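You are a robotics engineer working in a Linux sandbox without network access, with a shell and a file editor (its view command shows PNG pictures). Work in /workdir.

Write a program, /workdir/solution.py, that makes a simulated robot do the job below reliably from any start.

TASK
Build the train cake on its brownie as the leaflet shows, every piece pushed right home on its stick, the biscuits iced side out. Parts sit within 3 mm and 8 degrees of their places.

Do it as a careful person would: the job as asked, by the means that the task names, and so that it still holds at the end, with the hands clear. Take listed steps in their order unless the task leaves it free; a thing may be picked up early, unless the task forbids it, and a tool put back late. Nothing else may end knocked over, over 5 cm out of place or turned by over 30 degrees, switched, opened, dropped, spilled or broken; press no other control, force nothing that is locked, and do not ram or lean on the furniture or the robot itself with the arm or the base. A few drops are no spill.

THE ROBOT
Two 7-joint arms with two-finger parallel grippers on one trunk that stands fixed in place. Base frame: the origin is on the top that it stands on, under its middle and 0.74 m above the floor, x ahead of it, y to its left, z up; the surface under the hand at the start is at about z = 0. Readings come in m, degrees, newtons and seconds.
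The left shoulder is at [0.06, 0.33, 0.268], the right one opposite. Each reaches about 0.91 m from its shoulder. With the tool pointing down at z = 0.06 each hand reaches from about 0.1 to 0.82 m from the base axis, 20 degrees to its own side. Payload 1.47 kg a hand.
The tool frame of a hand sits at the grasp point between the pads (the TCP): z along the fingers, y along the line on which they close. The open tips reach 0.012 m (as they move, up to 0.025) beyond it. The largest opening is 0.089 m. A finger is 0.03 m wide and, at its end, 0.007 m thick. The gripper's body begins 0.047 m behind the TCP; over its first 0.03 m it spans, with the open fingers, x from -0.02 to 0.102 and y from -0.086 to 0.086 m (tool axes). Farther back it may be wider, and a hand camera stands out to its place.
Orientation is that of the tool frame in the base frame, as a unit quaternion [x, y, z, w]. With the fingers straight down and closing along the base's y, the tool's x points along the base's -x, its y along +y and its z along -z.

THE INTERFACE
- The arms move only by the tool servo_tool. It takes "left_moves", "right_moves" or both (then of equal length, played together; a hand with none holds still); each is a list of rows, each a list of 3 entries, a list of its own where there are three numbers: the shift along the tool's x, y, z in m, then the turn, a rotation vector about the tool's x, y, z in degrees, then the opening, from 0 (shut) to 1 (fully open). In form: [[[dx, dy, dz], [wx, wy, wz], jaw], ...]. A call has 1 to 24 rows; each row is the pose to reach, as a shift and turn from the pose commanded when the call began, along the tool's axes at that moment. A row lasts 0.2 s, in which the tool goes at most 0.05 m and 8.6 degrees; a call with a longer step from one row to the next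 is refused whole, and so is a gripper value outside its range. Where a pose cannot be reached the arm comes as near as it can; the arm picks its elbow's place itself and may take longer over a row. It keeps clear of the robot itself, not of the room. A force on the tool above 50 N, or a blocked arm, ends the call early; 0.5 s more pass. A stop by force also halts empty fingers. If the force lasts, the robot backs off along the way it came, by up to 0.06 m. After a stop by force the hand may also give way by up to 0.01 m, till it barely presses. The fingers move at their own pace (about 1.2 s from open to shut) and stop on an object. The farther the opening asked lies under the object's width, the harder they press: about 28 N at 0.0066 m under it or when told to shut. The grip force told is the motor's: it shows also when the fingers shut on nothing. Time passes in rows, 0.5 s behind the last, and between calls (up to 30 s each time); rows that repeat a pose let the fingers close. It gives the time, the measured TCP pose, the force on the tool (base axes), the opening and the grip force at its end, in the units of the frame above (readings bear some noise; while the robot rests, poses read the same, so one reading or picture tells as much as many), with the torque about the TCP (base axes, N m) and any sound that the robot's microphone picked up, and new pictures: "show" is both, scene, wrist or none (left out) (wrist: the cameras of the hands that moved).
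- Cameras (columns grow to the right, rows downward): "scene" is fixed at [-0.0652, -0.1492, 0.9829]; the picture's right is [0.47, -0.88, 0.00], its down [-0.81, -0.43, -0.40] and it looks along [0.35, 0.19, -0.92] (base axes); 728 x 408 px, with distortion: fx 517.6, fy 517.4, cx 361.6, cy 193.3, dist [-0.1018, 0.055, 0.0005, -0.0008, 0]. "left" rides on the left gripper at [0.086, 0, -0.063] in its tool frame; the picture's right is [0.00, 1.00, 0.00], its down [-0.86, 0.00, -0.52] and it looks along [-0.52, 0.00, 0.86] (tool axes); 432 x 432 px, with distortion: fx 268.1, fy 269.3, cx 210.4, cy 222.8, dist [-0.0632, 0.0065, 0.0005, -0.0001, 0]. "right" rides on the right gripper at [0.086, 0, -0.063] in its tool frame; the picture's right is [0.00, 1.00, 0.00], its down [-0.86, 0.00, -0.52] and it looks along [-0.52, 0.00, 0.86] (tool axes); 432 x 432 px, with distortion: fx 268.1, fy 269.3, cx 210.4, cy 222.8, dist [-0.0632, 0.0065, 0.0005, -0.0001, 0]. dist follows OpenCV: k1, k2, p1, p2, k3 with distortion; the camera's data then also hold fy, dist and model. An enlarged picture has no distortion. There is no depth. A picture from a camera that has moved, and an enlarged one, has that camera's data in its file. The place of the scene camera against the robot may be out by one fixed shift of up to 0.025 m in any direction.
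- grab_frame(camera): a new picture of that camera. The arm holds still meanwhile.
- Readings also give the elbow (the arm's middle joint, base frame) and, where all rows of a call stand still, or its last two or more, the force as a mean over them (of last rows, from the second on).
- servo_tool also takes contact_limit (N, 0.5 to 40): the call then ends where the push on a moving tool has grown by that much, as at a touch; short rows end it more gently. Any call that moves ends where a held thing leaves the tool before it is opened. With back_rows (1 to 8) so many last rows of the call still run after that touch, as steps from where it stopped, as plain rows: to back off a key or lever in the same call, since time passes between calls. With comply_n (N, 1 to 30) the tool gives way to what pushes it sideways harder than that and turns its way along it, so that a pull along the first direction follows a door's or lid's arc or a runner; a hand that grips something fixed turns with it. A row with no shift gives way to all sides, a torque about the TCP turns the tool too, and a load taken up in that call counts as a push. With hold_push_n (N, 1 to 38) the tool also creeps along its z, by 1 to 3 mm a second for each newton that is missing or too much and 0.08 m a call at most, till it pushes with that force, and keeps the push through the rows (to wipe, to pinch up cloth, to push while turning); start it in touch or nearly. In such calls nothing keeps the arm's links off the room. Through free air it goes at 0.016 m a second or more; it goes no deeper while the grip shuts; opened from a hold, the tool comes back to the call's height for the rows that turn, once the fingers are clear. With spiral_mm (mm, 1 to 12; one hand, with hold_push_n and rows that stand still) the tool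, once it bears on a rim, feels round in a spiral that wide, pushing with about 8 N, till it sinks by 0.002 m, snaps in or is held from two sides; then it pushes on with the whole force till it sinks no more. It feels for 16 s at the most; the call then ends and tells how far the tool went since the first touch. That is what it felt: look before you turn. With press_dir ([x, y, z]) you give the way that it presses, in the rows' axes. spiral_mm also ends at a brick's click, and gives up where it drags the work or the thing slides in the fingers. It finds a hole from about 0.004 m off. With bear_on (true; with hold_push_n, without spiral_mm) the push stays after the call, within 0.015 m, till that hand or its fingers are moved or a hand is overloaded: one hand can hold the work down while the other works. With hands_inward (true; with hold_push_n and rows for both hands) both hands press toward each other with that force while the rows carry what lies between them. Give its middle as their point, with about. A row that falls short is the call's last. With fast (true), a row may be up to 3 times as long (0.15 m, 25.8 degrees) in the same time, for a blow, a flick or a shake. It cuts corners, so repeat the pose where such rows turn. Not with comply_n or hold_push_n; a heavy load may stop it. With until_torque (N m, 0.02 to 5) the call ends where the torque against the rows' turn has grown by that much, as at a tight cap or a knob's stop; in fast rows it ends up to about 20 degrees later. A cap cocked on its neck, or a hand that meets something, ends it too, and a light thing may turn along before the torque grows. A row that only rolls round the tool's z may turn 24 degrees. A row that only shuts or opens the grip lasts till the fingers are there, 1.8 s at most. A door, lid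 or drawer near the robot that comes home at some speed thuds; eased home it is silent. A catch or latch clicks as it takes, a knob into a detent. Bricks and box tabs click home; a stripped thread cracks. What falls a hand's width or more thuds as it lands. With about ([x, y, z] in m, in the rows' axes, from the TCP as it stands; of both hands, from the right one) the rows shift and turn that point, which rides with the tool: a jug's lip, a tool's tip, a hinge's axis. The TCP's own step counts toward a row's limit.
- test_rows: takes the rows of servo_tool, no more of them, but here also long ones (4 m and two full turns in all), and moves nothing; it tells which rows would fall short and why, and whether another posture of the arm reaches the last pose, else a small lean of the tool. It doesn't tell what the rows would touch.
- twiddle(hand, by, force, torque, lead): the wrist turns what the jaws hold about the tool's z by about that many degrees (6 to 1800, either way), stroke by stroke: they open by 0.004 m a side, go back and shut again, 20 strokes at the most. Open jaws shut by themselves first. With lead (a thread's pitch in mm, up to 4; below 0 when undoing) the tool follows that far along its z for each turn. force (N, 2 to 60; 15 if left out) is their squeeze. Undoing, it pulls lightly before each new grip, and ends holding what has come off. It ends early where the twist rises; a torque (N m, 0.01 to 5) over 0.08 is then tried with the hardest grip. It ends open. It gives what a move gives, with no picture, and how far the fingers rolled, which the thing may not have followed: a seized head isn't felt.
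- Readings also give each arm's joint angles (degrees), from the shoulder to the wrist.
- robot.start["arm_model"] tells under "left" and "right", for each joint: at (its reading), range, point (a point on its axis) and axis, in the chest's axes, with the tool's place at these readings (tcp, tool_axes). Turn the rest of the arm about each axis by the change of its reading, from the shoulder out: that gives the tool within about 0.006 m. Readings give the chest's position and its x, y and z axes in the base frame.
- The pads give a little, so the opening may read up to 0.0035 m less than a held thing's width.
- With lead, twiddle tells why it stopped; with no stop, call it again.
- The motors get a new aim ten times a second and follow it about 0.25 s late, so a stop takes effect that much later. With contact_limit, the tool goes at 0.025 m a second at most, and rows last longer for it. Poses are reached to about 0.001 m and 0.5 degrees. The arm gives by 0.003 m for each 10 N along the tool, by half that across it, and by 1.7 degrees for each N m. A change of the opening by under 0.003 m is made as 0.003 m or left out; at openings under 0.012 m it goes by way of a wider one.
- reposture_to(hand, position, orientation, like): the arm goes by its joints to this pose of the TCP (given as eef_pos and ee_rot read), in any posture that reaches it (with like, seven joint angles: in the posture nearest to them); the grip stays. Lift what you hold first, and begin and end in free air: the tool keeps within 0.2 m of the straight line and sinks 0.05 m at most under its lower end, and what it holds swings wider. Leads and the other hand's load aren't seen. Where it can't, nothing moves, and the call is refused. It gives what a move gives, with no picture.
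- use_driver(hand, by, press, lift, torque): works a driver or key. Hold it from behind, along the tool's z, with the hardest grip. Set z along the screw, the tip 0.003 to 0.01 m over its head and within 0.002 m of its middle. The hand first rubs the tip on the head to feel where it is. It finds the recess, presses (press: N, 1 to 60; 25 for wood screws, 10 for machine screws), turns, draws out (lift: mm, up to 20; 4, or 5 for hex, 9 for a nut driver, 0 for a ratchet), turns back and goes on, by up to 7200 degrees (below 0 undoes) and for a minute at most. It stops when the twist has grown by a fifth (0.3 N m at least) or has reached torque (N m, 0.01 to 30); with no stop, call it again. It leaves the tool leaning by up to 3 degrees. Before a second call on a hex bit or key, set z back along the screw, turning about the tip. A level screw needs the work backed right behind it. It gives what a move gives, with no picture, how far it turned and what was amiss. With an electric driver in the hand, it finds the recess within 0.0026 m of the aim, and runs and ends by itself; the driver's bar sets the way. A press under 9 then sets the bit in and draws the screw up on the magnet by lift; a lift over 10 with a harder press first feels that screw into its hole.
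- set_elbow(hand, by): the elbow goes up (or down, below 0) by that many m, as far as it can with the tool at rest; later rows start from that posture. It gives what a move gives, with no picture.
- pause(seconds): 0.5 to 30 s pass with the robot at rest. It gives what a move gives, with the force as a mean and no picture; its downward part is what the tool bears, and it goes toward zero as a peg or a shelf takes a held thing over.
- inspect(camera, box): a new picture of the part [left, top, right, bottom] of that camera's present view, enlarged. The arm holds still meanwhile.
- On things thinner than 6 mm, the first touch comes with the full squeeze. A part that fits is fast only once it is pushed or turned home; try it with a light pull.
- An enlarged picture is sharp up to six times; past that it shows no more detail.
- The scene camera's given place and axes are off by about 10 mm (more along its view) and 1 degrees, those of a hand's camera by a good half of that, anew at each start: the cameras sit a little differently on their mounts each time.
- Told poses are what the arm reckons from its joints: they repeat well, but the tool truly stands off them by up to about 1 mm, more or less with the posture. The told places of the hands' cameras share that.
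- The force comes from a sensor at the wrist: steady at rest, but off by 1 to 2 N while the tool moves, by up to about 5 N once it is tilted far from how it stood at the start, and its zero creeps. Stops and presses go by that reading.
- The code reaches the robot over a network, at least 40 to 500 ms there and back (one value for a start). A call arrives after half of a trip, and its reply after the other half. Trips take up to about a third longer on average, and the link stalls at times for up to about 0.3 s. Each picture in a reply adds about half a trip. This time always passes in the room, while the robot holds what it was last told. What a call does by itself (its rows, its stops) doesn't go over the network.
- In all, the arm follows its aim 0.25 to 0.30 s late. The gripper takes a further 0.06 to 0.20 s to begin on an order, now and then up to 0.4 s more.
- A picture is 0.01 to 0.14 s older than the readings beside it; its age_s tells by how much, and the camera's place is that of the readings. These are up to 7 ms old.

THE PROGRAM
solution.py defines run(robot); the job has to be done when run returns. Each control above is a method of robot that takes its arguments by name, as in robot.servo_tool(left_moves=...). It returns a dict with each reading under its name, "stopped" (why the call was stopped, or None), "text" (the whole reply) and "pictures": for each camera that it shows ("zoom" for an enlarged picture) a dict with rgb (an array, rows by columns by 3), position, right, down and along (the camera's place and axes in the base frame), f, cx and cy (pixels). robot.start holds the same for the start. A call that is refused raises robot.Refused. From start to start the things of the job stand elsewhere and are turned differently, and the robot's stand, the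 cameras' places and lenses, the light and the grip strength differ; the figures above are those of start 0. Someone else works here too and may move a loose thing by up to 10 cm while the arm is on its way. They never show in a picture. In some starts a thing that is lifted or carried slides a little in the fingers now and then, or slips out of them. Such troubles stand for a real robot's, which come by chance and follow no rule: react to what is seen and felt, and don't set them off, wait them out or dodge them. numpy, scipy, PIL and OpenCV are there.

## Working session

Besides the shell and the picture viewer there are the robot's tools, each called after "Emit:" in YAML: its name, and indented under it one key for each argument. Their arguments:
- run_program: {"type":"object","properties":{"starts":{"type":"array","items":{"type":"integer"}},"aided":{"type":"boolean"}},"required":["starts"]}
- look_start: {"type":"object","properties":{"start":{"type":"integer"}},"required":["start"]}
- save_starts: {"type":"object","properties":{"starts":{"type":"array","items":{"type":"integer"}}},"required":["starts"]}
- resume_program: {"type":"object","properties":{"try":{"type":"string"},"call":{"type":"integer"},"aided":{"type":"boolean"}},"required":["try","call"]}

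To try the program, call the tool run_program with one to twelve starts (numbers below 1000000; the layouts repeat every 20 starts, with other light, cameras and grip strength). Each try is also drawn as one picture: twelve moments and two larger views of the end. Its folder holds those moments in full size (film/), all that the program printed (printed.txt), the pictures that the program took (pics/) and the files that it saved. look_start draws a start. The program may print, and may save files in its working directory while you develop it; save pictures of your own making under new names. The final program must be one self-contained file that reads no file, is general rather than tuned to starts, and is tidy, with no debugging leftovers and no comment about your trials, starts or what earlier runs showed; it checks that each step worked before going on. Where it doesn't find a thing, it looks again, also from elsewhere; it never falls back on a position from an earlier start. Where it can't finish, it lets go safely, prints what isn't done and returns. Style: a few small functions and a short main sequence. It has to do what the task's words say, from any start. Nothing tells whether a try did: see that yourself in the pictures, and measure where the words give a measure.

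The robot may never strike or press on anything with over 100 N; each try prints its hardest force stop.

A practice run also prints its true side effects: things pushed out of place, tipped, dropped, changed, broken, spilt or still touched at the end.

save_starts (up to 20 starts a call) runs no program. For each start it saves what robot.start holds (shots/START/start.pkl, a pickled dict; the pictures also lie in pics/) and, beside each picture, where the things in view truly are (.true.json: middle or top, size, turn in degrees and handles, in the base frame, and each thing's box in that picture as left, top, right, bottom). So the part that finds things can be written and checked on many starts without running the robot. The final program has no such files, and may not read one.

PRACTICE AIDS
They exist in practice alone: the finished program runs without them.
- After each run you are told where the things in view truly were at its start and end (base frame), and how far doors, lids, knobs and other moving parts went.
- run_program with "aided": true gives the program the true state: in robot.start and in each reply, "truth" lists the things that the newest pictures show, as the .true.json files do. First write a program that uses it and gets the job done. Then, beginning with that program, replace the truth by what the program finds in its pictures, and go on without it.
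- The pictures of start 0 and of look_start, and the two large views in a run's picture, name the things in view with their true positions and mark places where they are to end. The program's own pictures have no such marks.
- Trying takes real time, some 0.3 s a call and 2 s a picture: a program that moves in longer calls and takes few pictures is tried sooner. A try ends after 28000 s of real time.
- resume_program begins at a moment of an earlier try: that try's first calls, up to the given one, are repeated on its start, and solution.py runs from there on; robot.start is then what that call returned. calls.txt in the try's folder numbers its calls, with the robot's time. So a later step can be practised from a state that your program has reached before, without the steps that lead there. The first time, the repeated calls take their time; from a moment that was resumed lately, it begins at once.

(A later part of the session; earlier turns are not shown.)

```bash
cd /workdir && cat src/d_arm.py src/e_scene.py
```

```text
# ---------------------------------------------------------------- the arms

class Trouble(Exception):
    """A step did not go as planned."""


class Moved(Trouble):
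    """A thing is no longer where it was seen."""


def hand_pose(position, azimuth, tilt=0):
    """Fingers down, the camera on the side of the azimuth, the hand leaning toward it by tilt."""
    return pose(position) @ turn(EZ, azimuth) @ turn(EY, tilt) @ turn(EX, 180)


def between(A, B, step):
    """Poses on the straight way from A to B, close enough together to be rows."""
    distance, degrees = apart(A, B)
    n = int(max(distance / step, degrees / 8)) + 1
    spin = rotvec(A[:3, :3].T @ B[:3, :3])
    return [pose(A[:3, 3] + (B - A)[:3, 3] * t, A[:3, :3] @ Rotation.from_rotvec(spin * t).as_matrix())
            for t in np.arange(1, n + 1) / n]


class Arm:
    """One arm with its camera. It may carry a load: a thing, held at a pose in the tool's frame."""

    def __init__(self, robot, side):
        self.robot, self.side, self.read = robot, side, robot.start
        self.column = np.array(robot.start['arm_model'][side]['point'][0]) * [1, 1, 0]
        self.sign = np.sign(self.column[1])
        self.aim, self.jaw = self.T, float(self.get('opening'))
        self.lens = robot.start['pictures'][side]
        self.mount = pose(CAMERA, (inv(self.T) @ camera_pose(self.lens))[:3, :3])
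        self.eye, self.balance, self.biases = np.eye(4), None, []
        self.load, self.held, self.width, self.refused = None, None, None, []
        self.parking = hand_pose(self.column + [0.15, self.sign * 0.32, 0.3], self.sign * 60)

    def call(self, control, **arguments):
        try:
            return getattr(self.robot, control)(**arguments)
        except self.robot.Refused as refusal:
            raise Trouble(str(refusal))

    def get(self, name):
        return np.array(self.read[f'{self.side}_{name}'])

    @property
    def T(self):
        return pose(self.get('eef_pos'), Rotation.from_quat(self.get('ee_rot')).as_matrix())

    def gripping(self):
        """Whether the fingers press on something. A light grip may not show in every reading."""
        for _ in range(4):
            if self.get('grasp_force') > 0.6:
                return True
            self.rest()
        return False

    def steady_grip(self):
        """Waits till the fingers stand still, and gives their mean force then."""
        readings = []
        while len(readings) < 12 and (len(readings) < 4 or np.ptp(readings[-4:], axis=0)[0] > 0.5 * MM):
            self.rest()
            readings.append((self.get('opening'), self.get('grasp_force')))
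        note('  grip', self.jaw * 1e3, *['%.1f/%.1f' % (a * 1e3, b) for a, b in readings])
        return np.mean(readings[-4:], axis=0)[1]

    def bulk(self):
        """Points on the hand and its load in the tool's frame, with their margins."""
        points, margins = hand_points(self.jaw)
        if self.load is None:
            return points, margins
        extra = self.load.at(self.held).points[::4]
        return np.r_[points, extra], np.r_[margins, np.full(len(extra), MM)]

    def strain(self, poses):
        """A rough measure of how awkward each tool pose is for this arm; infinite where it is of no use."""
        x, z, position = poses[..., :3, 0], poses[..., :3, 2], poses[..., :3, 3]
        lean = np.degrees(np.arccos(np.clip(-z[..., 2], -1, 1)))
        out = (position - 0.247 * z - self.column)[..., :2]
        side = (x + x[..., 2:] * (z - EZ) / (1.001 - z[..., 2:]))[..., :2]
        roll = np.degrees(np.arccos(np.clip((unit(side) * unit(out)).sum(-1), -1, 1)))
        out = np.linalg.norm(out, axis=-1)
        strain = (lean / 25) ** 2 + (roll / 125) ** 6 + (np.maximum(0.21 - out, 0) / 0.019) ** 2 + (out / 0.6) ** 4
        berth = np.linalg.norm((position - self.column * [1, -1, 1])[..., :2], axis=-1)
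        strain += (np.maximum(0.27 - berth, 0) / 0.025) ** 2
        useless = (lean > 72) | (roll > 165) | (out < 0.17) | (out > 0.72) | (berth < 0.2)
        for T in self.refused:
            useless |= (np.linalg.norm(position - T[:3, 3], axis=-1) < 0.025) & (x @ T[:3, 0] + z @ T[:3, 2] > 1.985)
        return np.where(useless, np.inf, strain)

    def bearing(self, position):
        x, y, _ = position - self.column
        return turn(EZ, np.degrees(np.arctan2(y, x)))

    def wrist(self, T):
        """The tool's lean and roll as seen from the arm's column; the last joint ends at a half turn of roll."""
        axes = (self.bearing(T[:3, 3]).T @ T)[:3, :3]
        lean = unit(np.cross(-EZ, axes[:, 2])) * np.arccos(np.clip(-axes[2, 2], -1, 1))
        x, y, _ = Rotation.from_rotvec(-lean).apply(axes[:, 0])
        return np.append(lean, np.degrees(np.arctan2(y, x)))

    def route(self, A, B, height):
        """Up from A, across at that height, keeping off the arm's own column, and down to B."""
        ends = np.array([np.r_[T[:2, 3] - self.column[:2], max(T[2, 3], height), self.wrist(T)] for T in (A, B)])
        nearest = min(0.3, *np.hypot(ends[:, 0], ends[:, 1]))
        way = []
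        for q in np.linspace(*ends, 7):
            q[:2] *= max(1, nearest / np.hypot(*q[:2]))
            lean = pose(0, Rotation.from_rotvec(q[3:6]).as_matrix())
            way.append(pose(self.column + q[:3]) @ self.bearing(self.column + q[:3]) @ lean @ hand_pose(0, q[6]))
        return way + [B]

    def rows(self, way):
        rows, last = [], np.zeros(3)
        for S in inv(self.aim) @ np.array(way):
            spin = np.degrees(rotvec(S[:3, :3]))
            last = min(spin, spin - 360 * unit(spin), key=lambda same: np.linalg.norm(same - last))
            rows.append([S[:3, 3].tolist(), last.tolist(), min(self.jaw / FULL_OPENING, 1)])
        return {f'{self.side}_moves': rows}

    def reaches(self, way):
        return 'fall short' not in self.call('test_rows', **self.rows(way))['text']

    def send(self, poses, **options):
        self.read = self.call('servo_tool', **self.rows(poses), **options)
        stopped = self.read['stopped'] or (None if within(self.T, poses[-1], 8, 4) else 'the arm fell short')
        self.aim = self.T if stopped else poses[-1]
        if self.load:
            self.load.T = self.T @ self.held
        return stopped

    def move(self, *way, step=None, **options):
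        """Goes through the poses and comes to rest. A soft load that only seems to have left is carried on."""
        step = step or (0.025 if self.load else 0.04)
        poses = [T for A, B in zip((self.aim,) + way, way) for T in between(A, B, step)] + [way[-1]] * 2
        for _ in range(len(poses) + 5):
            part, poses = poses[:24], poses[24:]
            stopped = self.send(part, **options)
            if stopped and 'left the tool' in stopped and (self.load is None or self.gripping()):
                poses = part[np.argmin([np.dot(apart(self.T, T), (400, 1)) for T in part]):] + poses
            elif stopped or not poses:
                break
        if stopped:
            self.refused += [way[-1]] * ('fell short' in stopped)
            raise Trouble(stopped)

    def set_jaw(self, opening):
        self.jaw = min(opening, FULL_OPENING)
        self.send([self.aim])

    def rest(self):
        self.read = self.call('pause', seconds=0.5)

    def look(self, thing=None):
        """A view from the hand's camera; if a thing is given, enlarged round it."""
        if thing is None:
            picture = self.call('grab_frame', camera=self.side)['pictures'][self.side]
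        else:
            size, f = self.lens['rgb'].shape[0], self.lens['f']
            x, y, depth = apply(inv(self.T @ self.mount @ self.eye), thing.centre)
            half = int(np.clip(f * (thing.shape.radius + 0.015) / depth, size / 10, size / 2))
            u, v = np.clip([self.lens['cx'] + f * x / depth, self.lens['cy'] + f * y / depth], half, size - half)
            box = [int(u) - half, int(v) - half, int(u) + half, int(v) + half]
            picture = self.call('inspect', camera=self.side, box=box)['pictures']['zoom']
        if self.balance is None:
            self.balance = white_balance(picture)
        hand = [Thing(hand_shape(float(self.get('opening'))), self.T)]
        if self.load not in (None, thing):
            hand.append(self.load.at(self.load.T))
        self.biases.append(picture['position'] - apply(self.T, CAMERA))  # the camera's told place against the tool's
        picture = dict(picture, position=picture['position'] - np.median(self.biases, axis=0))
        return View(picture, self.eye, self.balance, hand)

    def viewpoint(self, target, azimuth, tilt, distance):
        """The tool pose that shows the target in the part of the picture which the fingers leave free."""
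        T = hand_pose(0, azimuth, tilt)
        return pose(target - apply(T @ self.mount, unit(np.array([0, -0.23, 1])) * distance)) @ T


# ---------------------------------------------------------------- what stands where

SURE, CLEAR = 0.42, 0.6  # the merits from which a find is believed, and from which no better one is looked for


def clearance(poses, bulk, things, enough=0.03, fatal=0):
    """How near (m, between fatal and enough) the bulk comes to the table and the things at these tool poses."""
    poses, (points, margins) = np.array(poses), bulk
    points = (points @ poses[:, :3, :3].transpose(0, 2, 1) + poses[:, None, :3, 3]).reshape(-1, 3)
    margins = np.tile(margins, len(poses))
    least, squares = min(enough, (points[:, 2] - margins).min()), (points * points).sum(1)
    for thing in things:
        shape, centre = thing.shape, thing.centre
        near = np.flatnonzero(squares - 2 * points @ centre + centre @ centre < (shape.radius + margins + least) ** 2)
        local = apply(inv(thing.T), points[near])
        inside = (abs(local - shape.centre) - (shape.high - shape.low) / 2).max(1) < margins[near] + least
        if least > fatal and inside.any():
            least = min(least, (shape.distance(local[inside]) - margins[near[inside]]).min())
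    return least


class Scene:
    """The two arms and all things on the table. The train is the brownie, followed by the pieces on it."""

    def __init__(self, robot):
        self.arms = [Arm(robot, 'left'), Arm(robot, 'right')]
        self.fixed, self.loose, self.train = [Thing(stand_shape(), LEVEL)], [], []

    def others(self, *but):
        but += tuple(arm.load for arm in self.arms)
        return [thing for thing in self.train + self.loose + self.fixed if thing not in but]

    def holder(self, piece):
        return next((arm for arm in self.arms if arm.load is piece), None)

    def put(self, thing, T):
        """Notes a thing's place; the brownie takes its pieces along."""
        for piece in self.train[1:] if thing.kind is CHASSIS else []:
            piece.T = T @ inv(thing.T) @ piece.T
        thing.T = T

    def accept(self, thing, found, views):
        """Notes a find. A thing with a front is set the right way round, by the views and by what was known there."""
        T, front = found.T, thing.kind.front
        if front is not None:
            same = (T[:3, :3] @ front) @ (thing.T[:3, :3] @ front) * (apart(T, thing.T)[0] < 15 * MM)
            evidence = min(thing.evidence, 0.35) * same + right_way_round(found, views, self.others(thing))
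            note('    evidence', thing.evidence, same, evidence)
            T, thing.evidence = T @ thing.kind.flips[int(evidence < 0)], abs(evidence)
        self.put(thing, T)

    def way(self, arm, T):
        """A way for the hand to a pose, high enough to pass over everything."""
        bulk = arm.bulk()
        for height in (0.19, 0.22, 0.25, 0.28, 0.31, 0.34, 0.37):
            way = arm.route(arm.aim, T, height)
            lowest = min(apply(pose_, bulk[0])[:, 2].min() for pose_ in way[:-1])
            if lowest > 0.168 and clearance(way[1:-2], bulk, self.fixed[1:]) > 0.02:
                break
        return way

    def make_room(self, arm=None):
        """Parks all other arms."""
        for other in self.arms:
            if other is not arm and apart(other.aim, other.parking)[0] > 0.05:
                other.move(*self.way(other, other.parking))

    def rise(self, arm):
        """Lifts a hand over everything, slanting outward if the robot's own body is in the way."""
        for x, y in ((0, 0), (70, 0), (0, 70 * arm.sign), (70, 70 * arm.sign)):
            T = shift(x, y, max(0, 200 - arm.aim[2, 3] / MM)) @ arm.aim
            clear = x == y == 0 or clearance(between(arm.aim, T, 0.02), arm.bulk(), self.others()) > 0
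            if clear and arm.reaches([T]):
                return arm.move(T)

    def reaches(self, arm, *poses):
        self.make_room(arm)
        if arm.reaches(self.way(arm, poses[0]) + list(poses[1:])):
            return True
        arm.refused.append(poses[-1])
        return False

    def travel(self, arm, T):
        self.make_room(arm)
        arm.move(*self.way(arm, T))

    def glance(self, arm, target, azimuth, tilt, distance):
        """A view of the target from as near to that viewpoint as the arm gets."""
        with contextlib.suppress(Trouble):
            self.travel(arm, arm.viewpoint(np.array(target), arm.sign * azimuth, tilt, distance))
        return arm.look()

    def circle(self, target, distance, count, thing=None):
        """Brings a hand to a few viewpoints round the target, well apart, and yields its arm at each."""
        arms = [arm for arm in self.arms if arm.load] or sorted(self.arms, key=lambda arm: -arm.sign * target[1])
        taken, others = [], self.others(thing) if thing else []
        for arm in arms:
            poses = np.array([arm.viewpoint(target, azimuth, tilt, distance)
                              for azimuth in range(0, 360, 20) for tilt in (18, 0)])
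            for strain, T in sorted(zip(arm.strain(poses) + [0, 3] * 18, poses), key=lambda option: option[0]):
                eye = (T @ arm.mount)[:3, 3]
                ray = (target - eye)[None]
                if (len(taken) < count and strain < np.inf and all(unit(ray) @ other < 0.72 for other in taken)
                        and all(other.cast(eye, ray)[0] > 0.93 for other in others)
                        and clearance([T, lifted(T, 0.05)], arm.bulk(), self.others()) > 0.02 and self.reaches(arm, T)):
                    taken.append(unit(ray)[0])
                    self.travel(arm, T)
                    yield arm
            if len(taken) > 1:
                break

    def sweep(self):
        """Views of the whole table."""
        return [arm.look() for y in (0.42, 0.15, -0.15, -0.42) for x in (0.24, 0.45)
                for arm in self.circle(np.array([x, y, 0.02]), 0.37, 2)]

    def calibrate(self, arm):
        """Finds the brownie, and from several views of it how the camera truly sits on the hand."""
        for y in (0, 0.08, -0.08, 0.18, -0.18, 0):
            views = [self.glance(arm, [0.29, y, 0], 0, 5, 0.4)]
            brownie, merit = search_brownie(views, [])
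            if merit < SURE:
                continue
            target = brownie.centre * [1, 1, 0.4]
            views += [self.glance(arm, target, *angles, 0.32) for angles in ((-100, 5), (-45, -35), (10, 20), (75, 5))]
            brownie, _ = fit(brownie, views, [], (20, 20, 2, 0.5, 0.5, 10), (10, 8, 6, 4, 3), calibrate=True)
            brownie = brownie.at(upright(refine(brownie, views, [])[0].T))
            brownie, quality = fit(brownie, views, [], (20, 20, 2, 0.5, 0.5, 10), (3, 2, 1.5, 1, 0.7), calibrate=True)
            note('calibrated', arm.side, quality, brownie, (inv(views[0].told) @ views[0].T)[:3, 3] * 1e3)
            if quality > 0.5:
                arm.eye, self.train = inv(views[0].told) @ views[0].T, [brownie]
                return views
        raise Trouble('the brownie is not to be seen')

    def survey(self, kinds):
        """Finds the brownie, the leaflet, the boards and all pieces."""
        views = []
        for arm in self.arms:
            views += self.calibrate(arm)
            views += [self.glance(arm, [x, arm.sign * y, 0], azimuth, 14, 0.37) for x, y, azimuth in
                      ((0.27, 0.19, 0), (0.38, 0.29, -90), (0.33, 0.36, -15), (0.38, 0.27, 80))]
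        leaflet, merit = search(LEAFLET, views, self.others())
        if merit < 0.33:
            views += [self.glance(self.arms[1], [0.48, y, 0.05], -20, -45, 0.4) for y in (0, -0.2)]
            leaflet, merit = search(LEAFLET, views, self.others())
        if merit > 0.33:
            sheet = Thing(leaflet_shape(), leaflet.T)
            self.fixed.append(fit(sheet, views, self.others(), (10, 10, 2, 1, 1, 5), (12, 8, 5, 3, 2, 1))[0])
        note('leaflet', merit, leaflet)
        swept = False
        for kind in sorted(kinds, key=PLAINEST_FIRST.index):
            piece, merit = search(kind, views, self.others())
            if merit < SURE and not swept:
                views, swept = views + self.sweep(), True
                piece, merit = search(kind, views, self.others())
            note('found', kind.name, merit, piece)
            if piece is None:
                raise Trouble(f'no {kind.name} is to be seen')
            self.accept(piece, piece, facing(views, piece.centre, 8))
            if kind is LARGE:
                board, quality = find_board(piece, views, self.others() + [piece])
                self.fixed += [board] * int(quality > 0.25)
                note('board', quality, board)
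            self.loose.append(piece)

    def recheck(self, thing, views):
        """Corrects a thing's place from the views; tells whether it is there."""
        others = self.others(thing)
        found, merit = refine(thing, views, others)
        if merit < CLEAR and thing.kind is not CHASSIS:
            found, merit = max((found, merit), search(thing.kind, views, others, thing.heart[:2], (0.04, 0.04), CLEAR),
                               key=lambda find: find[1])
        note('  recheck', thing.kind.name, merit, found, thing)
        there = merit > SURE and not found.overlaps([other for other in self.loose if other is not thing])
        if there:
            self.accept(thing, found, views)
        return there

    def locate(self, thing):
        """Looks at a thing from nearby. If it is gone, looks round its last place, then over the whole table.

        Returns wide views of its surroundings.
        """
        phantoms, brownie = [], thing.kind is CHASSIS
        for attempt in range(4):
            pairs = [(arm.look(), arm.look(thing)) for arm in self.circle(thing.centre, 0.33 if brownie else 0.25, 2 + attempt // 2, thing)]
            if self.recheck(thing, [close for _, close in pairs]):
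                if thing.kind.front is not None and thing.evidence < 0.2:
                    self.accept(thing, thing, [arm.look(thing) for arm in self.circle(thing.centre, 0.25, 5, thing)])
                return [wide for wide, _ in pairs]
            phantoms += [thing.at(thing.T)] * (attempt > 0)
            others, middle = self.others(thing, *self.train * brownie) + phantoms, thing.centre
            views = self.sweep() if attempt == 1 else [arm.look() for arm in self.circle(middle, 0.38, 3)]
            found, merit = (search_brownie(views, others) if brownie else search(thing.kind, views, others)
                            if attempt == 1 else search(thing.kind, views, others, middle[:2], (0.18, 0.18)))
            note('  search', thing.kind.name, merit, found)
            if merit > 0.3:
                self.accept(thing, found, views)
        raise Trouble(f'the {thing.kind.name} is not to be seen')

    def confirm(self, thing, view):
        """A thing's place, slightly corrected from one view. Raises Moved if it should show there and doesn't."""
        others = self.others(thing)
        shown = view.shows(thing.points, others)
        if shown.mean() < 0.4 and shown.sum() < 300:
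            return thing.T
        found, quality = fit(thing, [view], others, (1.5, 1.5, 1, 1.5, 1.5, 2), (4, 3, 2, 1.2, 0.7))
        note('  confirm', thing.kind.name, quality, found, thing)
        if quality < 0.3 or apart(found.T, thing.T)[0] > 5 * MM:
            dump(view, [found], others)
            raise Moved(f'the {thing.kind.name} has been moved')
        return found.T

    def locate_with_neighbours(self, piece):
        """Locates a piece, and any thing that should show near it but has been moved."""
        views = self.locate(piece)
        for thing in self.train[:1] + self.loose:
            view = max(views, key=lambda view: view.shows(thing.points[::7], self.others(thing)).mean())
            try:
                if np.linalg.norm(thing.centre - piece.centre) < thing.shape.radius + 0.2:
                    self.confirm(thing, view)
            except Moved:
                self.locate(thing)
```

```bash
cd /workdir && cat src/f_plan.py; cat debug.py
```

```text
# ---------------------------------------------------------------- choosing how to hold a piece

Plan = collections.namedtuple('Plan', 'arm grasp places')


class Stop:
    """Where a piece is taken or left: poses that are equally good, and the straight way out along an axis.

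    The fingers open there by gap (mm), and may reach under the piece by so many mm. A piece that is in the hand
    already has its grasp, and is allowed some slack.
    """

    def __init__(self, scene, piece, places, gap, under, axis=EZ, travel=0):
        holder = scene.holder(piece)
        self.arms, self.slack = ([holder], 2 * MM) if holder else (scene.arms, 0)
        self.grasps = [Grasp(inv(holder.held), holder.width, 0)] if holder else piece.kind.grasps
        self.piece, self.places, self.obstacles = piece, np.array(places), scene.others(piece)
        self.gap, self.axis, self.travel = gap * MM, axis, travel * MM
        self.poses = self.places @ np.array([grasp.T for grasp in self.grasps])[:, None]
        self.crowds = np.full(self.poses.shape[:2], -1.0)
        floors = (self.places[:, 2, :3] @ piece.at(LEVEL).points.T).min(1) - under * MM + self.places[:, 2, 3]
        tips = np.array([[[x, y * grasp.width / MM, finger_reach(grasp.width / MM)] for x in (-15, 15) for y in (-0.5, 0.5)]
                         for grasp in self.grasps]) * MM
        lowest = np.einsum('gpi,gti->gpt', self.poses[..., 2, :3], tips).min(2) + self.poses[..., 2, 3]
        self.crowds[lowest < floors - self.slack] = np.inf

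    def path(self, T):
        """The tool's poses: clear of the stick with the piece, clear of the piece without it, and at the place."""
        return pose(self.axis * (self.travel + 5 * MM)) @ T, T @ shift(0, 0, -45), T

    def crowding(self, g, p):
        """A cost for how near the hand comes to other things on its ways in and out; infinite if it touches."""
        out, back, T = self.path(self.poses[g, p])
        width = self.grasps[g].width
        empty, shut = hand_points(width + self.gap), hand_points(width - 2 * MM * self.piece.kind.soft)
        sliding = [T @ shift(0, 0, -mm) for mm in (9, 18, 30)]
        if not self.slack and clearance([T] + sliding, empty, [self.piece.at(self.places[p])], enough=MM) <= 0:
            return np.inf
        least = np.inf
        for bulk, poses in ((empty, [T]), (shut, [T]), (empty, sliding + [lifted(back, h) for h in (0, 0.04, 0.1)]),
                            (shut, [lifted(out, h) for h in (0, 0.012, 0.03, 0.06, 0.11)])):
            least = min(least, clearance(poses, bulk, self.obstacles, enough=8 * MM, fatal=-self.slack))
            if least < -self.slack:
                return np.inf
        return 3 * np.exp(-least / (1.5 * MM)) + 8 * self.blind(T, self.places[p])

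    def blind(self, T, place):
        """Whether other things hide from the camera the hole that a piece's own stick goes into."""
        eye, hole = apply(T, CAMERA), apply(place, self.travel * EZ + np.array([[15, 0, -16], [-15, 0, -16]]) * MM)
        return self.piece.kind.pegged and self.travel > 0 and any(
            thing.cast(eye, hole - eye)[0].min() < 1 for thing in self.obstacles)


def choose(scene, *stops):
    """The easiest arm and grasp that serve at all stops, with the piece's place at each; None if there is none."""
    arms, grasps_ = stops[0].arms, stops[0].grasps
    base, reached, strains = np.array([grasp.cost for grasp in grasps_]), set(), None
    for _ in range(7000):
        strains = strains or [np.array([arm.strain(stop.poses) for arm in arms]) for stop in stops]
        costs = [strain + np.maximum(stop.crowds, 0) for strain, stop in zip(strains, stops)]
        totals = base + sum(cost.min(2) for cost in costs)
        a, g = np.unravel_index(totals.argmin(), totals.shape)
        if totals[a, g] == np.inf:
            break
        picks = [(stop, cost[a, g].argmin()) for stop, cost in zip(stops, costs)]
        unseen = [(stop, p) for stop, p in picks if stop.crowds[g, p] < 0]
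        untried = [(stop, p) for stop, p in picks if (a, g, stop, p) not in reached]
        if unseen:
            stop, p = unseen[-1]
            stop.crowds[g, p] = stop.crowding(g, p)
        elif untried:
            stop, p = untried[-1]
            out, back, T = stop.path(stop.poses[g, p])
            if scene.reaches(arms[a], lifted(out, 0.03), out, back, T):
                reached.add((a, g, stop, p))
            else:
                note('  refused', arms[a].side, T)
                strains = None
        else:
            note('plan', arms[a].side, totals[a, g], 'grasp', base[g], 'strain', [s[a, g, p] for s, (_, p) in zip(strains, picks)],
                 'crowd', [stop.crowds[g, p] for stop, p in picks], 'checks', _, *[stop.poses[g, p] for stop, p in picks])
            return Plan(arms[a], grasps_[g], [stop.places[p] for stop, p in picks])
    note('no plan', len(stops), _)
    return None


def taking(scene, piece):
    return Stop(scene, piece, piece.kind.alike(piece.T), 11, 0)


def seating(scene, piece, step, short=0):
    """The piece on its stick, so many mm short of its seat."""
    seat = step.base(scene).T @ step.seat @ shift(0, 0, short)
    return Stop(scene, piece, piece.kind.alike(seat), 6, 30, seat[:3, 2], step.travel - short)


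def roomy_spots(scene, piece):
    """Three new level spots for a piece, on the boards or the bare table, with much room round them."""
    def room(free):
        return cv2.distanceTransform(np.pad(free, 1).astype(np.uint8), cv2.DIST_L2, 5)[1:-1, 1:-1] * step

    step, eye, spots = 5 * MM, np.array([0.35, 0, 50]), [piece.centre]
    floor = np.stack(np.meshgrid(np.arange(0.2, 0.56, step), np.arange(-0.52, 0.52, step), [0]), -1)[:, :, 0]
    depths = [thing.cast(eye, floor.reshape(-1, 3) - eye)[0] for thing in scene.others(piece)]
    heights = np.maximum(1 - np.min(depths, axis=0), 0).reshape(floor.shape[:2]) * eye[2]
    floor[..., 2] = (heights > 4 * MM) * 8 * MM
    level = np.maximum(room(heights < 4 * MM), room(abs(heights - 8 * MM) < 3 * MM)) > piece.shape.radius
    clear = np.minimum(room(heights < 11 * MM), 0.08)
    lane = np.where(floor[..., 1] > 0, np.roll(clear, -20, 0), np.roll(clear, 20, 0))  # for a hand that leans outward
    merit = level * (clear + piece.kind.pegged * np.minimum(lane, clear)) - 0.06 * np.linalg.norm(floor - piece.centre, axis=2)
    for _ in range(3):
        merit[np.linalg.norm(floor - spots[-1], axis=2) < 0.05] = -1
        spots.append(floor.reshape(-1, 3)[merit.argmax()])
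    return spots[1:]


def laying(scene, piece, rest, yaws):
    """The piece just above a roomy spot, to rest there in that way, at one of the yaws (90 is outward)."""
    rest = pose([0, 0, 6 * MM - piece.at(rest).points[:, 2].min()] - piece.at(rest).centre * [1, 1, 0]) @ rest
    places = [T for spot in roomy_spots(scene, piece) for yaw in yaws
              for T in piece.kind.alike(pose(spot) @ turn(EZ, np.sign(spot[1] + 1e-9) * yaw) @ rest, 180)]
    return Stop(scene, piece, places, 6, 6)


def choose_laying(scene, piece, *before):
    """A plan that ends with the piece laid down: in its usual way and with its top outward, if it can be."""
    ways = itertools.product(piece.kind.rests, ([90], [60, 120], [-90, -60, -120]))
    return next(filter(None, (choose(scene, *before, laying(scene, piece, *way)) for way in ways)), None)




# ---------------------------------------------------------------- development only
import time as _time, pickle as _pickle
_D = {}
_N = [0]; _T0 = _time.time(); _LOG = open('log.txt', 'w')


def _fmt(x, previous):
    if isinstance(x, Thing):
        if isinstance(previous, Thing):
            return 'd' + _fmt(pose((previous.T - x.T)[:3, 3], previous.T[:3, :3] @ inv(x.T[:3, :3])), None)
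        return '@' + _fmt(x.centre * 1e3, None)
    if isinstance(x, np.ndarray) and x.shape == (4, 4):
        if x[2, 2] < -0.2:
            return '<%s az %.0f lean %.0f to %.0f>' % (_fmt(x[:3, 3] * 1e3, None), np.degrees(np.arctan2(x[1, 0], x[0, 0])), np.degrees(np.arccos(min(1, -x[2, 2]))), np.degrees(np.arctan2(-x[1, 2], -x[0, 2])))
        return '<%s %s>' % (_fmt(x[:3, 3] * 1e3, None), _fmt(np.degrees(rotvec(x[:3, :3])), None))
    if isinstance(x, (np.ndarray, list)) and np.ndim(x): return '[' + ' '.join('%.1f' % v for v in x) + ']'
    if isinstance(x, (float, np.floating, np.ndarray)): return '%.2f' % x
    return str(x)


def note(*items, level=1):
    print('%4.0f' % (_time.time() - _T0), *[_fmt(x, p) for x, p in zip(items, (None,) + items)], file=_LOG, flush=True)


def dump(view, things, others=()):
    im = np.clip((view.tone / 16) ** 2 - 6, 0, 255).astype(np.uint8).copy()
    for t in things:
        for u, v in view.project(visible_edges(t, view, others)[0]):
            cv2.circle(im, (int(u * 16), int(v * 16)), 12, (0, 255, 255), -1, cv2.LINE_AA, 4)
    _N[0] += 1
    tag = lambda t: (t.kind.name if t.kind else None, t.T)
    _D[_N[0]] = dict(told=view.told, T=view.T, f=view.f, hand=(view.hand[0].T, view.hand[0].shape.boxes[0][0][1] * 2), load=[tag(t) for t in view.hand[1:]], things=[tag(t) for t in things], others=[tag(t) for t in others], eye=inv(view.told) @ view.T, balance=view.balance)
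    _pickle.dump(_D, open('dumps.pkl', 'wb'))
    cv2.imwrite('d%03d.jpg' % _N[0], im[..., ::-1]); print('     (d%03d)' % _N[0], file=_LOG)
cv2.setNumThreads(1)
try:
    import threadpoolctl; threadpoolctl.threadpool_limits(1)
except Exception as _e:
    import os as _os; print('threads', _os.environ.get('OMP_NUM_THREADS'), _os.environ.get('OPENBLAS_NUM_THREADS'), file=_LOG)

_init = View.__init__
def _init2(self, picture, eye, balance, hand):
    _init(self, picture, eye, balance, hand); self.balance = balance
View.__init__ = _init2

_run = run
def run(robot):
    try:
        _run(robot)
    except Exception:
        import traceback; print(traceback.format_exc(), file=_LOG, flush=True); print('CRASH, see log')
```

```bash
cd /workdir && cat src/g_job.py
```

```text
# ---------------------------------------------------------------- taking and leaving a piece

def grip(arm, piece, width):
    """Closes the fingers on a piece, which they bring to their middle. A grip that is too light is made anew."""
    for more in (0, 1.2, 2.4):
        if more:
            arm.set_jaw(width + 11 * MM)
        arm.set_jaw(width - (piece.kind.squeeze + more) * MM)
        if arm.steady_grip() >= piece.kind.least:
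            break
    if not arm.gripping():
        arm.set_jaw(width + 11 * MM)
        raise Trouble(f'the fingers found no {piece.kind.name}')
    arm.load, arm.held, arm.width = piece, inv(arm.T) @ piece.T, width
    arm.held[1, 3] -= apply(arm.held, piece.kind.heart)[1]


def release(arm):
    """Opens the fingers and draws them back from the piece."""
    arm.load = None
    arm.set_jaw(arm.width + 6 * MM)
    arm.move(arm.aim @ shift(0, 0, -45), step=0.01)


def come_down(scene, arm, T, thing):
    """Brings the hand to a pose near a thing, unless the thing is seen from above to have been moved."""
    *way, _ = scene.way(arm, T)
    if apart(arm.aim, T)[0] > 0.06:
        scene.make_room(arm)
        arm.move(*way)
        scene.confirm(thing, arm.look(thing))
        arm.move(T, step=0.02)
    else:
        scene.travel(arm, T)


def close_in(arm, T):
    """Slides the open fingers round a piece. If their tips meet the ground just before, they stay a little higher."""
    try:
        arm.move(T @ shift(0, 0, -30), T, step=0.005, contact_limit=5)
    except Trouble:
        note('  touched', (arm.T - T)[:3, 3] * 1e3, arm.get('contact_force'))
        if apart(arm.T, T)[0] > 3 * MM:
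            raise
        arm.move(lifted(arm.T, MM))


def take(scene, arm, piece, grasp):
    """Brings the hand over a piece, makes sure that it is still there, and grips it."""
    arm.set_jaw(grasp.width + 11 * MM)
    come_down(scene, arm, piece.T @ grasp.T @ shift(0, 0, -45), piece)
    view = arm.look(piece)
    piece.T, arm.aim = scene.confirm(piece, view), arm.T
    dump(view, [piece], scene.others(piece))
    try:
        close_in(arm, piece.T @ grasp.T)
        grip(arm, piece, grasp.width)
    except Trouble:
        arm.refused.append(piece.T @ grasp.T)
        arm.move(arm.aim @ shift(0, 0, -45), step=0.01)
        raise


def sight_load(scene, arm):
    """Sees how the piece sits in the fingers. A hard one slides along them or downward; a soft one also swivels."""
    piece, closing = arm.load, arm.held[1, :3]
    squash = pose(0, np.eye(3) - piece.kind.soft * max(0, 1 - arm.get('opening') / arm.width) * np.outer(closing, closing))
    views, pads, finds = [arm.look(piece)], arm.T @ shift(0, 0, 18), []
    slides = [(0, 0, 0, 1.5), (0, 0, 0, 4), (0, 0, 0, 8), (0, 4, 0, 3), (0, 9, 0, 5), (0, -6, 0, 5)]
    if piece.kind.soft:
        slides += [(7, 0, 0, 5), (-7, 0, 0, 5)] + [(0, 0, angle, 6 if abs(angle) > 20 else 4) for angle in (12, -12, 28, -28)]
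    doubt = (3 if piece.kind.soft else 0.15 + 2 * abs(arm.T[2, 0]), 0.5, 3, 2, 8, 2)
    for x, z, angle, reach in slides:
        guess = piece.at(pads @ shift(x, 0, z) @ turn(EY, angle) @ inv(pads) @ arm.T @ arm.held @ squash)
        finds.append(fit(guess, views, scene.others(), doubt, np.geomspace(reach, 0.5, 6), pads[:3, :3]))
        if finds[-1][1] > 0.88:
            break
    found, quality = max(finds, key=lambda find: find[1] + 0.04 * (find is finds[0]))
    T = found.T @ inv(squash)
    if piece.kind is BOILER:
        T, contrast = roll_by_holes(T, views[0])
        note('  holes', contrast)
        quality *= contrast > 0.2
    note('  in hand', quality, len(finds), Thing(piece.shape, inv(arm.T) @ T), piece.at(arm.held), arm.get('grasp_force'))
    dump(views[0], [found])
    if quality < 0.25 or not arm.gripping():
        raise Trouble(f'the {piece.kind.name} is not to be seen in the fingers')
    piece.T, arm.held = T, inv(arm.T) @ T
    if piece.kind.pegged and (quality < 0.6 or steepness(inv(arm.held)) > 0.87):
        raise Trouble(f'the stick of the {piece.kind.name} is not to be seen')


def pick_up(scene, piece, plan):
    """Takes and lifts a piece, then sees how it sits in the fingers, and which way round."""
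    arm, piece.T = plan.arm, plan.places[0]
    take(scene, arm, piece, plan.grasp)
    arm.move(lifted(arm.aim, 0.035), step=0.005)
    sight_load(scene, arm)
    if piece.kind.front is not None:
        scene.accept(piece, piece, [arm.look(piece)])
        arm.held = inv(arm.T) @ piece.T


def feel_along(arm, home, axis, start, end, limit):
    """Slides the load along the axis from start to end, in mm before the tool pose home, till it meets limit (N).

    It gives way to what pushes it sideways. Returns how far out it stopped.
    """
    arm.rest()
    idle, give, out = arm.get('contact_force'), np.zeros(3), start
    while out > end:
        out = max(end, out - (1.5 if out < 3.5 else min(out - 3, 3 if start - out < 11 else 20)))
        for _ in range(3):
            arm.move(pose(axis * out * MM + give) @ home)
            force = arm.get('contact_force') - idle
            push = force @ axis
            sideways = force - push * axis
            give += sideways * 0.25 * MM * (np.linalg.norm(sideways) > 1)
            note('    out', out, 'push', push, 'side', sideways, 'g', arm.get('grasp_force'), (arm.T - arm.aim)[:3, 3] * 1e3)
            if push < limit or np.linalg.norm(sideways) < max(1.5, 0.5 * push):
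                break
        if push > limit:
            break
    note('  felt to', out)
    return out


def lay_down(scene, arm):
    """Lays the load down where there is room, if possible in the way from which it is best taken."""
    piece = arm.load
    if plan := choose_laying(scene, piece):
        home = plan.places[0] @ inv(arm.held)
    else:
        spot = roomy_spots(scene, piece)[0]
        home = hand_pose(0, np.degrees(rotvec(arm.bearing(spot)[:3, :3])[2]))
        home = pose(spot + [0, 0, 0.006 - apply(home, arm.bulk()[0])[:, 2].min()]) @ home
    scene.travel(arm, lifted(home, 0.04))
    arm.move(lifted(home, 0.006), step=0.005, contact_limit=5)
    feel_along(arm, lifted(home, -0.006), EZ, 12, -6, 1.2)
    release(arm)


def free_hands(scene):
    """After trouble: lays down what a hand still holds, and notes where a lost piece will have fallen."""
    for arm in scene.arms:
        with contextlib.suppress(Trouble):
            if arm.load and arm.gripping():
                lay_down(scene, arm)
        with contextlib.suppress(Trouble):
            if arm.load and not arm.gripping():
                arm.load.T, arm.load.evidence = pose(arm.load.centre * [1, 1, 0]) @ arm.load.kind.rests[0], 0
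                release(arm)
            scene.rise(arm)


# ---------------------------------------------------------------- the job

HOME = 1.5  # how far (mm) a piece may seem to stand off its seat


class Step:
    """A piece's seat on the brownie or the boiler (mm). It slides on against its own z, over a travel (mm).

    Let go of up to so many mm short of the seat, it still stays on.
    """

    def __init__(self, name, kind, on, position, attitude, travel, short):
        self.name, self.kind, self.on, self.seat = name, kind, on, shift(position) @ attitude
        self.travel, self.shorts = travel, (0, 0.68 * short, short)

    def base(self, scene):
        return next(thing for thing in scene.train if thing.kind is self.on)


STEPS = [Step('front right wheel', SMALL, CHASSIS, (47, -42.7, 36.4), turn(EX, 90), 16.3, 8),
         Step('rear right wheel', LARGE, CHASSIS, (-57, -42.7, 42.4), turn(EX, 90), 16.3, 8),
         Step('front left wheel', SMALL, CHASSIS, (47, 42.7, 36.4), turn(EX, -90), 16.3, 8),
         Step('rear left wheel', LARGE, CHASSIS, (-57, 42.7, 42.4), turn(EX, -90), 16.3, 8),
         Step('right buffer', RING, CHASSIS, (91.1, -21, 38.1), turn(EY, 90), 19.4, 9.5),
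         Step('left buffer', RING, CHASSIS, (91.1, 21, 38.1), turn(EY, 90), 19.4, 9.5),
         Step('boiler', BOILER, CHASSIS, (25, 0, 80.2), LEVEL, 22.4, 10),
         Step('boiler door', BISCUIT, BOILER, (56.8, 0, 2), turn(EY, 90), 16, 8),
         Step('cab', CAB, CHASSIS, (-60, 0, 56), LEVEL, 81.4, 10),
         Step('roof', ROOF, CHASSIS, (-60, 0, 124.3), LEVEL, 13.5, 6),
         Step('dome', GUMDROP, BOILER, (-27, 0, 25.8), LEVEL, 20, 12),
         Step('funnel', FUNNEL, BOILER, (27, 0, 26), LEVEL, 20, 12)]

BOILER_SEAT = next(step.seat for step in STEPS if step.kind is BOILER)


def sight_base(scene, base, views):
    """Corrects the place of the brownie or the boiler from views of it; tells whether it is still there."""
    guess = base if base.kind is CHASSIS else base.at(scene.train[0].T @ BOILER_SEAT)
    finds = []
    for doubt, reaches in ((2, (5, 3, 2, 1.2, 0.7)), (8, (13, 10, 7, 4, 2, 1.2, 0.7))):
        finds.append(fit(guess, views, scene.others(base), (doubt, doubt, 0.7, 0.2, 0.2, 0.7 * doubt), reaches, base.T[:3, :3]))
        if finds[0][1] > 0.75:
            break
    found, quality = max(finds, key=lambda find: find[1] + 0.05 * (find is finds[0]))
    note('  base', quality, found, guess, [find[1] * 100 for find in finds])
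    dump(views[0], [found], scene.others(base))
    if quality > 0.35:
        scene.put(base, found.T)
    return quality > 0.35


def line_up(scene, arm, step):
    """Brings the load before the tip of its stick. Gives the piece's seat, and how far short (mm) the hand must stop."""
    base = step.base(scene)
    for _ in range(5):
        for short in step.shorts:
            stop = seating(scene, arm.load, step, short)
            if plan := choose(scene, stop):
                break
        else:
            break
        place = inv(base.T) @ plan.places[0]
        planned = stop.path(base.T @ place @ inv(arm.held))[0]
        try:
            come_down(scene, arm, lifted(planned, 0.03), scene.train[0])
            sight_load(scene, arm)
            if not sight_base(scene, base, [arm.look(base)]):
                raise Moved(f'the {base.kind.name} has been moved')
        except Moved:
            scene.locate(scene.train[0])
            continue
        before = stop.path(base.T @ place @ inv(arm.held))[0]
        if within(before, planned, 6, 6):
            arm.aim = arm.T
            arm.move(lifted(before, 0.03), before, step=0.005, contact_limit=5)
            return pose(-stop.axis * short * MM) @ base.T @ place, short
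    raise Trouble(f'the {step.name} cannot be lined up')


def slide_on(scene, arm, step, home, axis, short):
    """Slides the load along its stick; tells whether it went on. A piece that can swivel is watched for a miss."""
    start, entered, held = step.travel + 5, step.travel - 6, arm.held
    try:
        if arm.load.kind.pegged:
            out = feel_along(arm, home, axis, start, entered, 2.3)
            sight_load(scene, arm)
            if out > entered or not within(arm.held, held, 4, 14):
                return False
            start = entered
        return feel_along(arm, home, axis, start, short or -3, 2.3) < step.travel - 7
    except Trouble:
        if arm.gripping():
            arm.move(pose(axis * (step.travel + 5) * MM) @ home, step=0.004)
        raise


def leave_on(scene, arm):
    """Lets go of the load, which counts as part of the train till its seat is checked."""
    scene.loose.remove(arm.load)
    scene.train.append(arm.load)
    release(arm)


def push_on(scene, arm, step):
    """Puts the load on its stick, and lets go of it once it is as far on as the hand can bring it."""
    base, piece, start = step.base(scene), arm.load, step.travel + 5
    for _ in range(3):
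        seat, short = line_up(scene, arm, step)
        seat = inv(base.T) @ seat
        sight_load(scene, arm)
        sight_base(scene, base, [arm.look(base)])
        home, axis, arm.aim = base.T @ seat @ inv(arm.held), (base.T @ step.seat)[:3, 2], arm.T
        if not within(pose(axis * start * MM) @ home, arm.T, 10, 10):
            continue
        arm.move(pose(axis * start * MM) @ home)
        if slide_on(scene, arm, step, home, axis, short):
            return leave_on(scene, arm)
        arm.move(pose(axis * start * MM) @ home, step=0.004)
    raise Trouble(f'the {step.name} does not go on')


def push_home(scene, piece, step, gap):
    """Grips a piece that stands off its seat by gap (mm) anew, sets it straight and pushes it home."""
    plan = choose(scene, seating(scene, piece, step))
    if plan is None:
        raise Trouble(f'the {step.name} cannot be reached')
    arm, seat, axis = plan.arm, plan.places[0], (step.base(scene).T @ step.seat)[:3, 2]
    piece.T = min(piece.kind.alike(piece.T), key=lambda T: apart(T, seat)[1])
    take(scene, arm, piece, plan.grasp._replace(T=inv(piece.T) @ pose(axis * gap * MM) @ seat @ plan.grasp.T))
    try:
        if not piece.kind.soft:
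            sight_load(scene, arm)
            arm.move(pose(piece.T[:3, 3], seat[:3, :3]) @ inv(arm.held))
        feel_along(arm, pose(-axis * gap * MM) @ arm.aim, axis, gap, -3, 3.2)
    finally:
        release(arm)


def standing_off(scene, piece, step, views, least):
    """How far (mm) a piece stands off its seat; infinite unless the least share of its edges shows it on its stick."""
    seat, others, finds = step.base(scene).T @ step.seat, scene.others(piece), []
    place = min(piece.kind.alike(seat), key=lambda T: apart(T, piece.T)[1])
    for gap, reach in ((0, 1.5), (0, 4), (4, 4), (8, 4), (12, 4)):
        guess = piece.at(pose(seat[:3, 2] * gap * MM) @ place)
        finds.append(fit(guess, views, others, (0.7, 0.7, 4, 3, 3, 2), np.geomspace(reach, 0.6, 5), seat[:3, :3]))
        if finds[-1][1] > 0.85:
            break
    found, quality = max(finds, key=lambda find: find[1])
    note('  seated', step.name, quality, len(finds), inv(place) @ found.T)
    dump(views[0], [found], others)
    if quality < least:
        return np.inf
    piece.T = found.T
    return (inv(seat) @ found.T)[2, 3] / MM


def check_seat(scene, piece, step):
    """How far (mm) a piece stands off its seat: seen from where a hand is, and from better places if in doubt."""
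    base, arm = step.base(scene), min(scene.arms, key=lambda arm: apart(arm.T, piece.T)[0])
    sight_base(scene, base, [arm.look(base)])
    gap = standing_off(scene, piece, step, [arm.look(piece)], 0.55)
    if gap > HOME:
        wide, close = zip(*[(arm.look(base), arm.look(piece)) for arm in scene.circle(piece.centre, 0.25, 2, piece)])
        if not sight_base(scene, base, wide):
            scene.locate(scene.train[0])
            raise Trouble('the brownie has been moved')
        gap = standing_off(scene, piece, step, close, 0.7 if piece.kind is GUMDROP else 0.45)
    return gap


def move_aside(scene, piece, start):
    """Lays a piece down at a roomy spot, if a hand can take it; tells whether it could."""
    if plan := choose_laying(scene, piece, start):
        pick_up(scene, piece, plan)
        lay_down(scene, plan.arm)
    return plan is not None


def bring(scene, piece, step):
    """Puts a piece on its stick. Where no grasp serves for that, it lays the piece, or what is in the way, elsewhere."""
    scene.locate_with_neighbours(piece)
    start, end = taking(scene, piece), seating(scene, piece, step)
    for short in step.shorts:
        if plan := choose(scene, start, seating(scene, piece, step, short) if short else end):
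            pick_up(scene, piece, plan)
            return push_on(scene, plan.arm, step)
    seat_free = choose(scene, end)
    if not (seat_free and move_aside(scene, piece, start)):
        crowded = piece.centre if seat_free else end.places[0, :3, 3]
        neighbour = min(set(scene.loose) - {piece}, key=lambda thing: thing.distance(crowded[None])[0], default=piece)
        scene.locate(neighbour)
        move_aside(scene, neighbour, taking(scene, neighbour))


def mount(scene, piece, step):
    """Works on a step till its piece is seen to be home."""
    for _ in range(8):
        try:
            if piece in scene.loose:
                bring(scene, piece, step)
            if piece in scene.train:
                gap = check_seat(scene, piece, step)
                if gap <= HOME:
                    return
                if gap < np.inf:
                    push_home(scene, piece, step, gap)
                else:
                    scene.train.remove(piece)
                    scene.loose.append(piece)
        except Trouble as trouble:
            note('TROUBLE', trouble)
            arm, seat = scene.holder(piece), step.base(scene).T @ step.seat
            with contextlib.suppress(Trouble):
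                if arm and piece in scene.loose and np.hypot(*(piece.T - seat)[:2, 3]) < 0.025 and not arm.gripping():
                    piece.T = seat
                    leave_on(scene, arm)
            free_hands(scene)
    raise Trouble(f'the {step.name} could not be put on')


def allot(scene):
    """The piece for each step: of two alike, the nearer one."""
    pieces = {}
    for step in STEPS:
        spare = [piece for piece in scene.loose if piece.kind is step.kind and piece not in pieces.values()]
        pieces[step] = min(spare, key=lambda piece: apart(piece.T, scene.train[0].T @ step.seat)[0])
    return pieces


def unseated(scene, pieces):
    """Looks at the train from both sides; gives the steps whose pieces do not seem to be home."""
    brownie = scene.train[0]
    views = [scene.glance(arm, brownie.centre, azimuth, 25, 0.3) for arm in scene.arms for azimuth in (40, 110)]
    sight_base(scene, brownie, views)
    return [step for step, piece in pieces.items() if standing_off(scene, piece, step, views, 0.35) > 2]


def run(robot):
    scene, todo = Scene(robot), list(STEPS)
    try:
        scene.survey([step.kind for step in STEPS])
        pieces = allot(scene)
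        for final in (False, True):
            while todo:
                note('=====', todo[0].name, scene.arms[0].read['time'], scene.arms[1].read['time'])
                mount(scene, pieces[todo[0]], todo[0])
                todo.pop(0)
            todo = [] if final else unseated(scene, pieces)
    except Trouble as trouble:
        print(f'Stopped: {trouble}. Not done: {", ".join(step.name for step in todo)}.')
    with contextlib.suppress(Trouble):
        free_hands(scene)
        scene.make_room()
```

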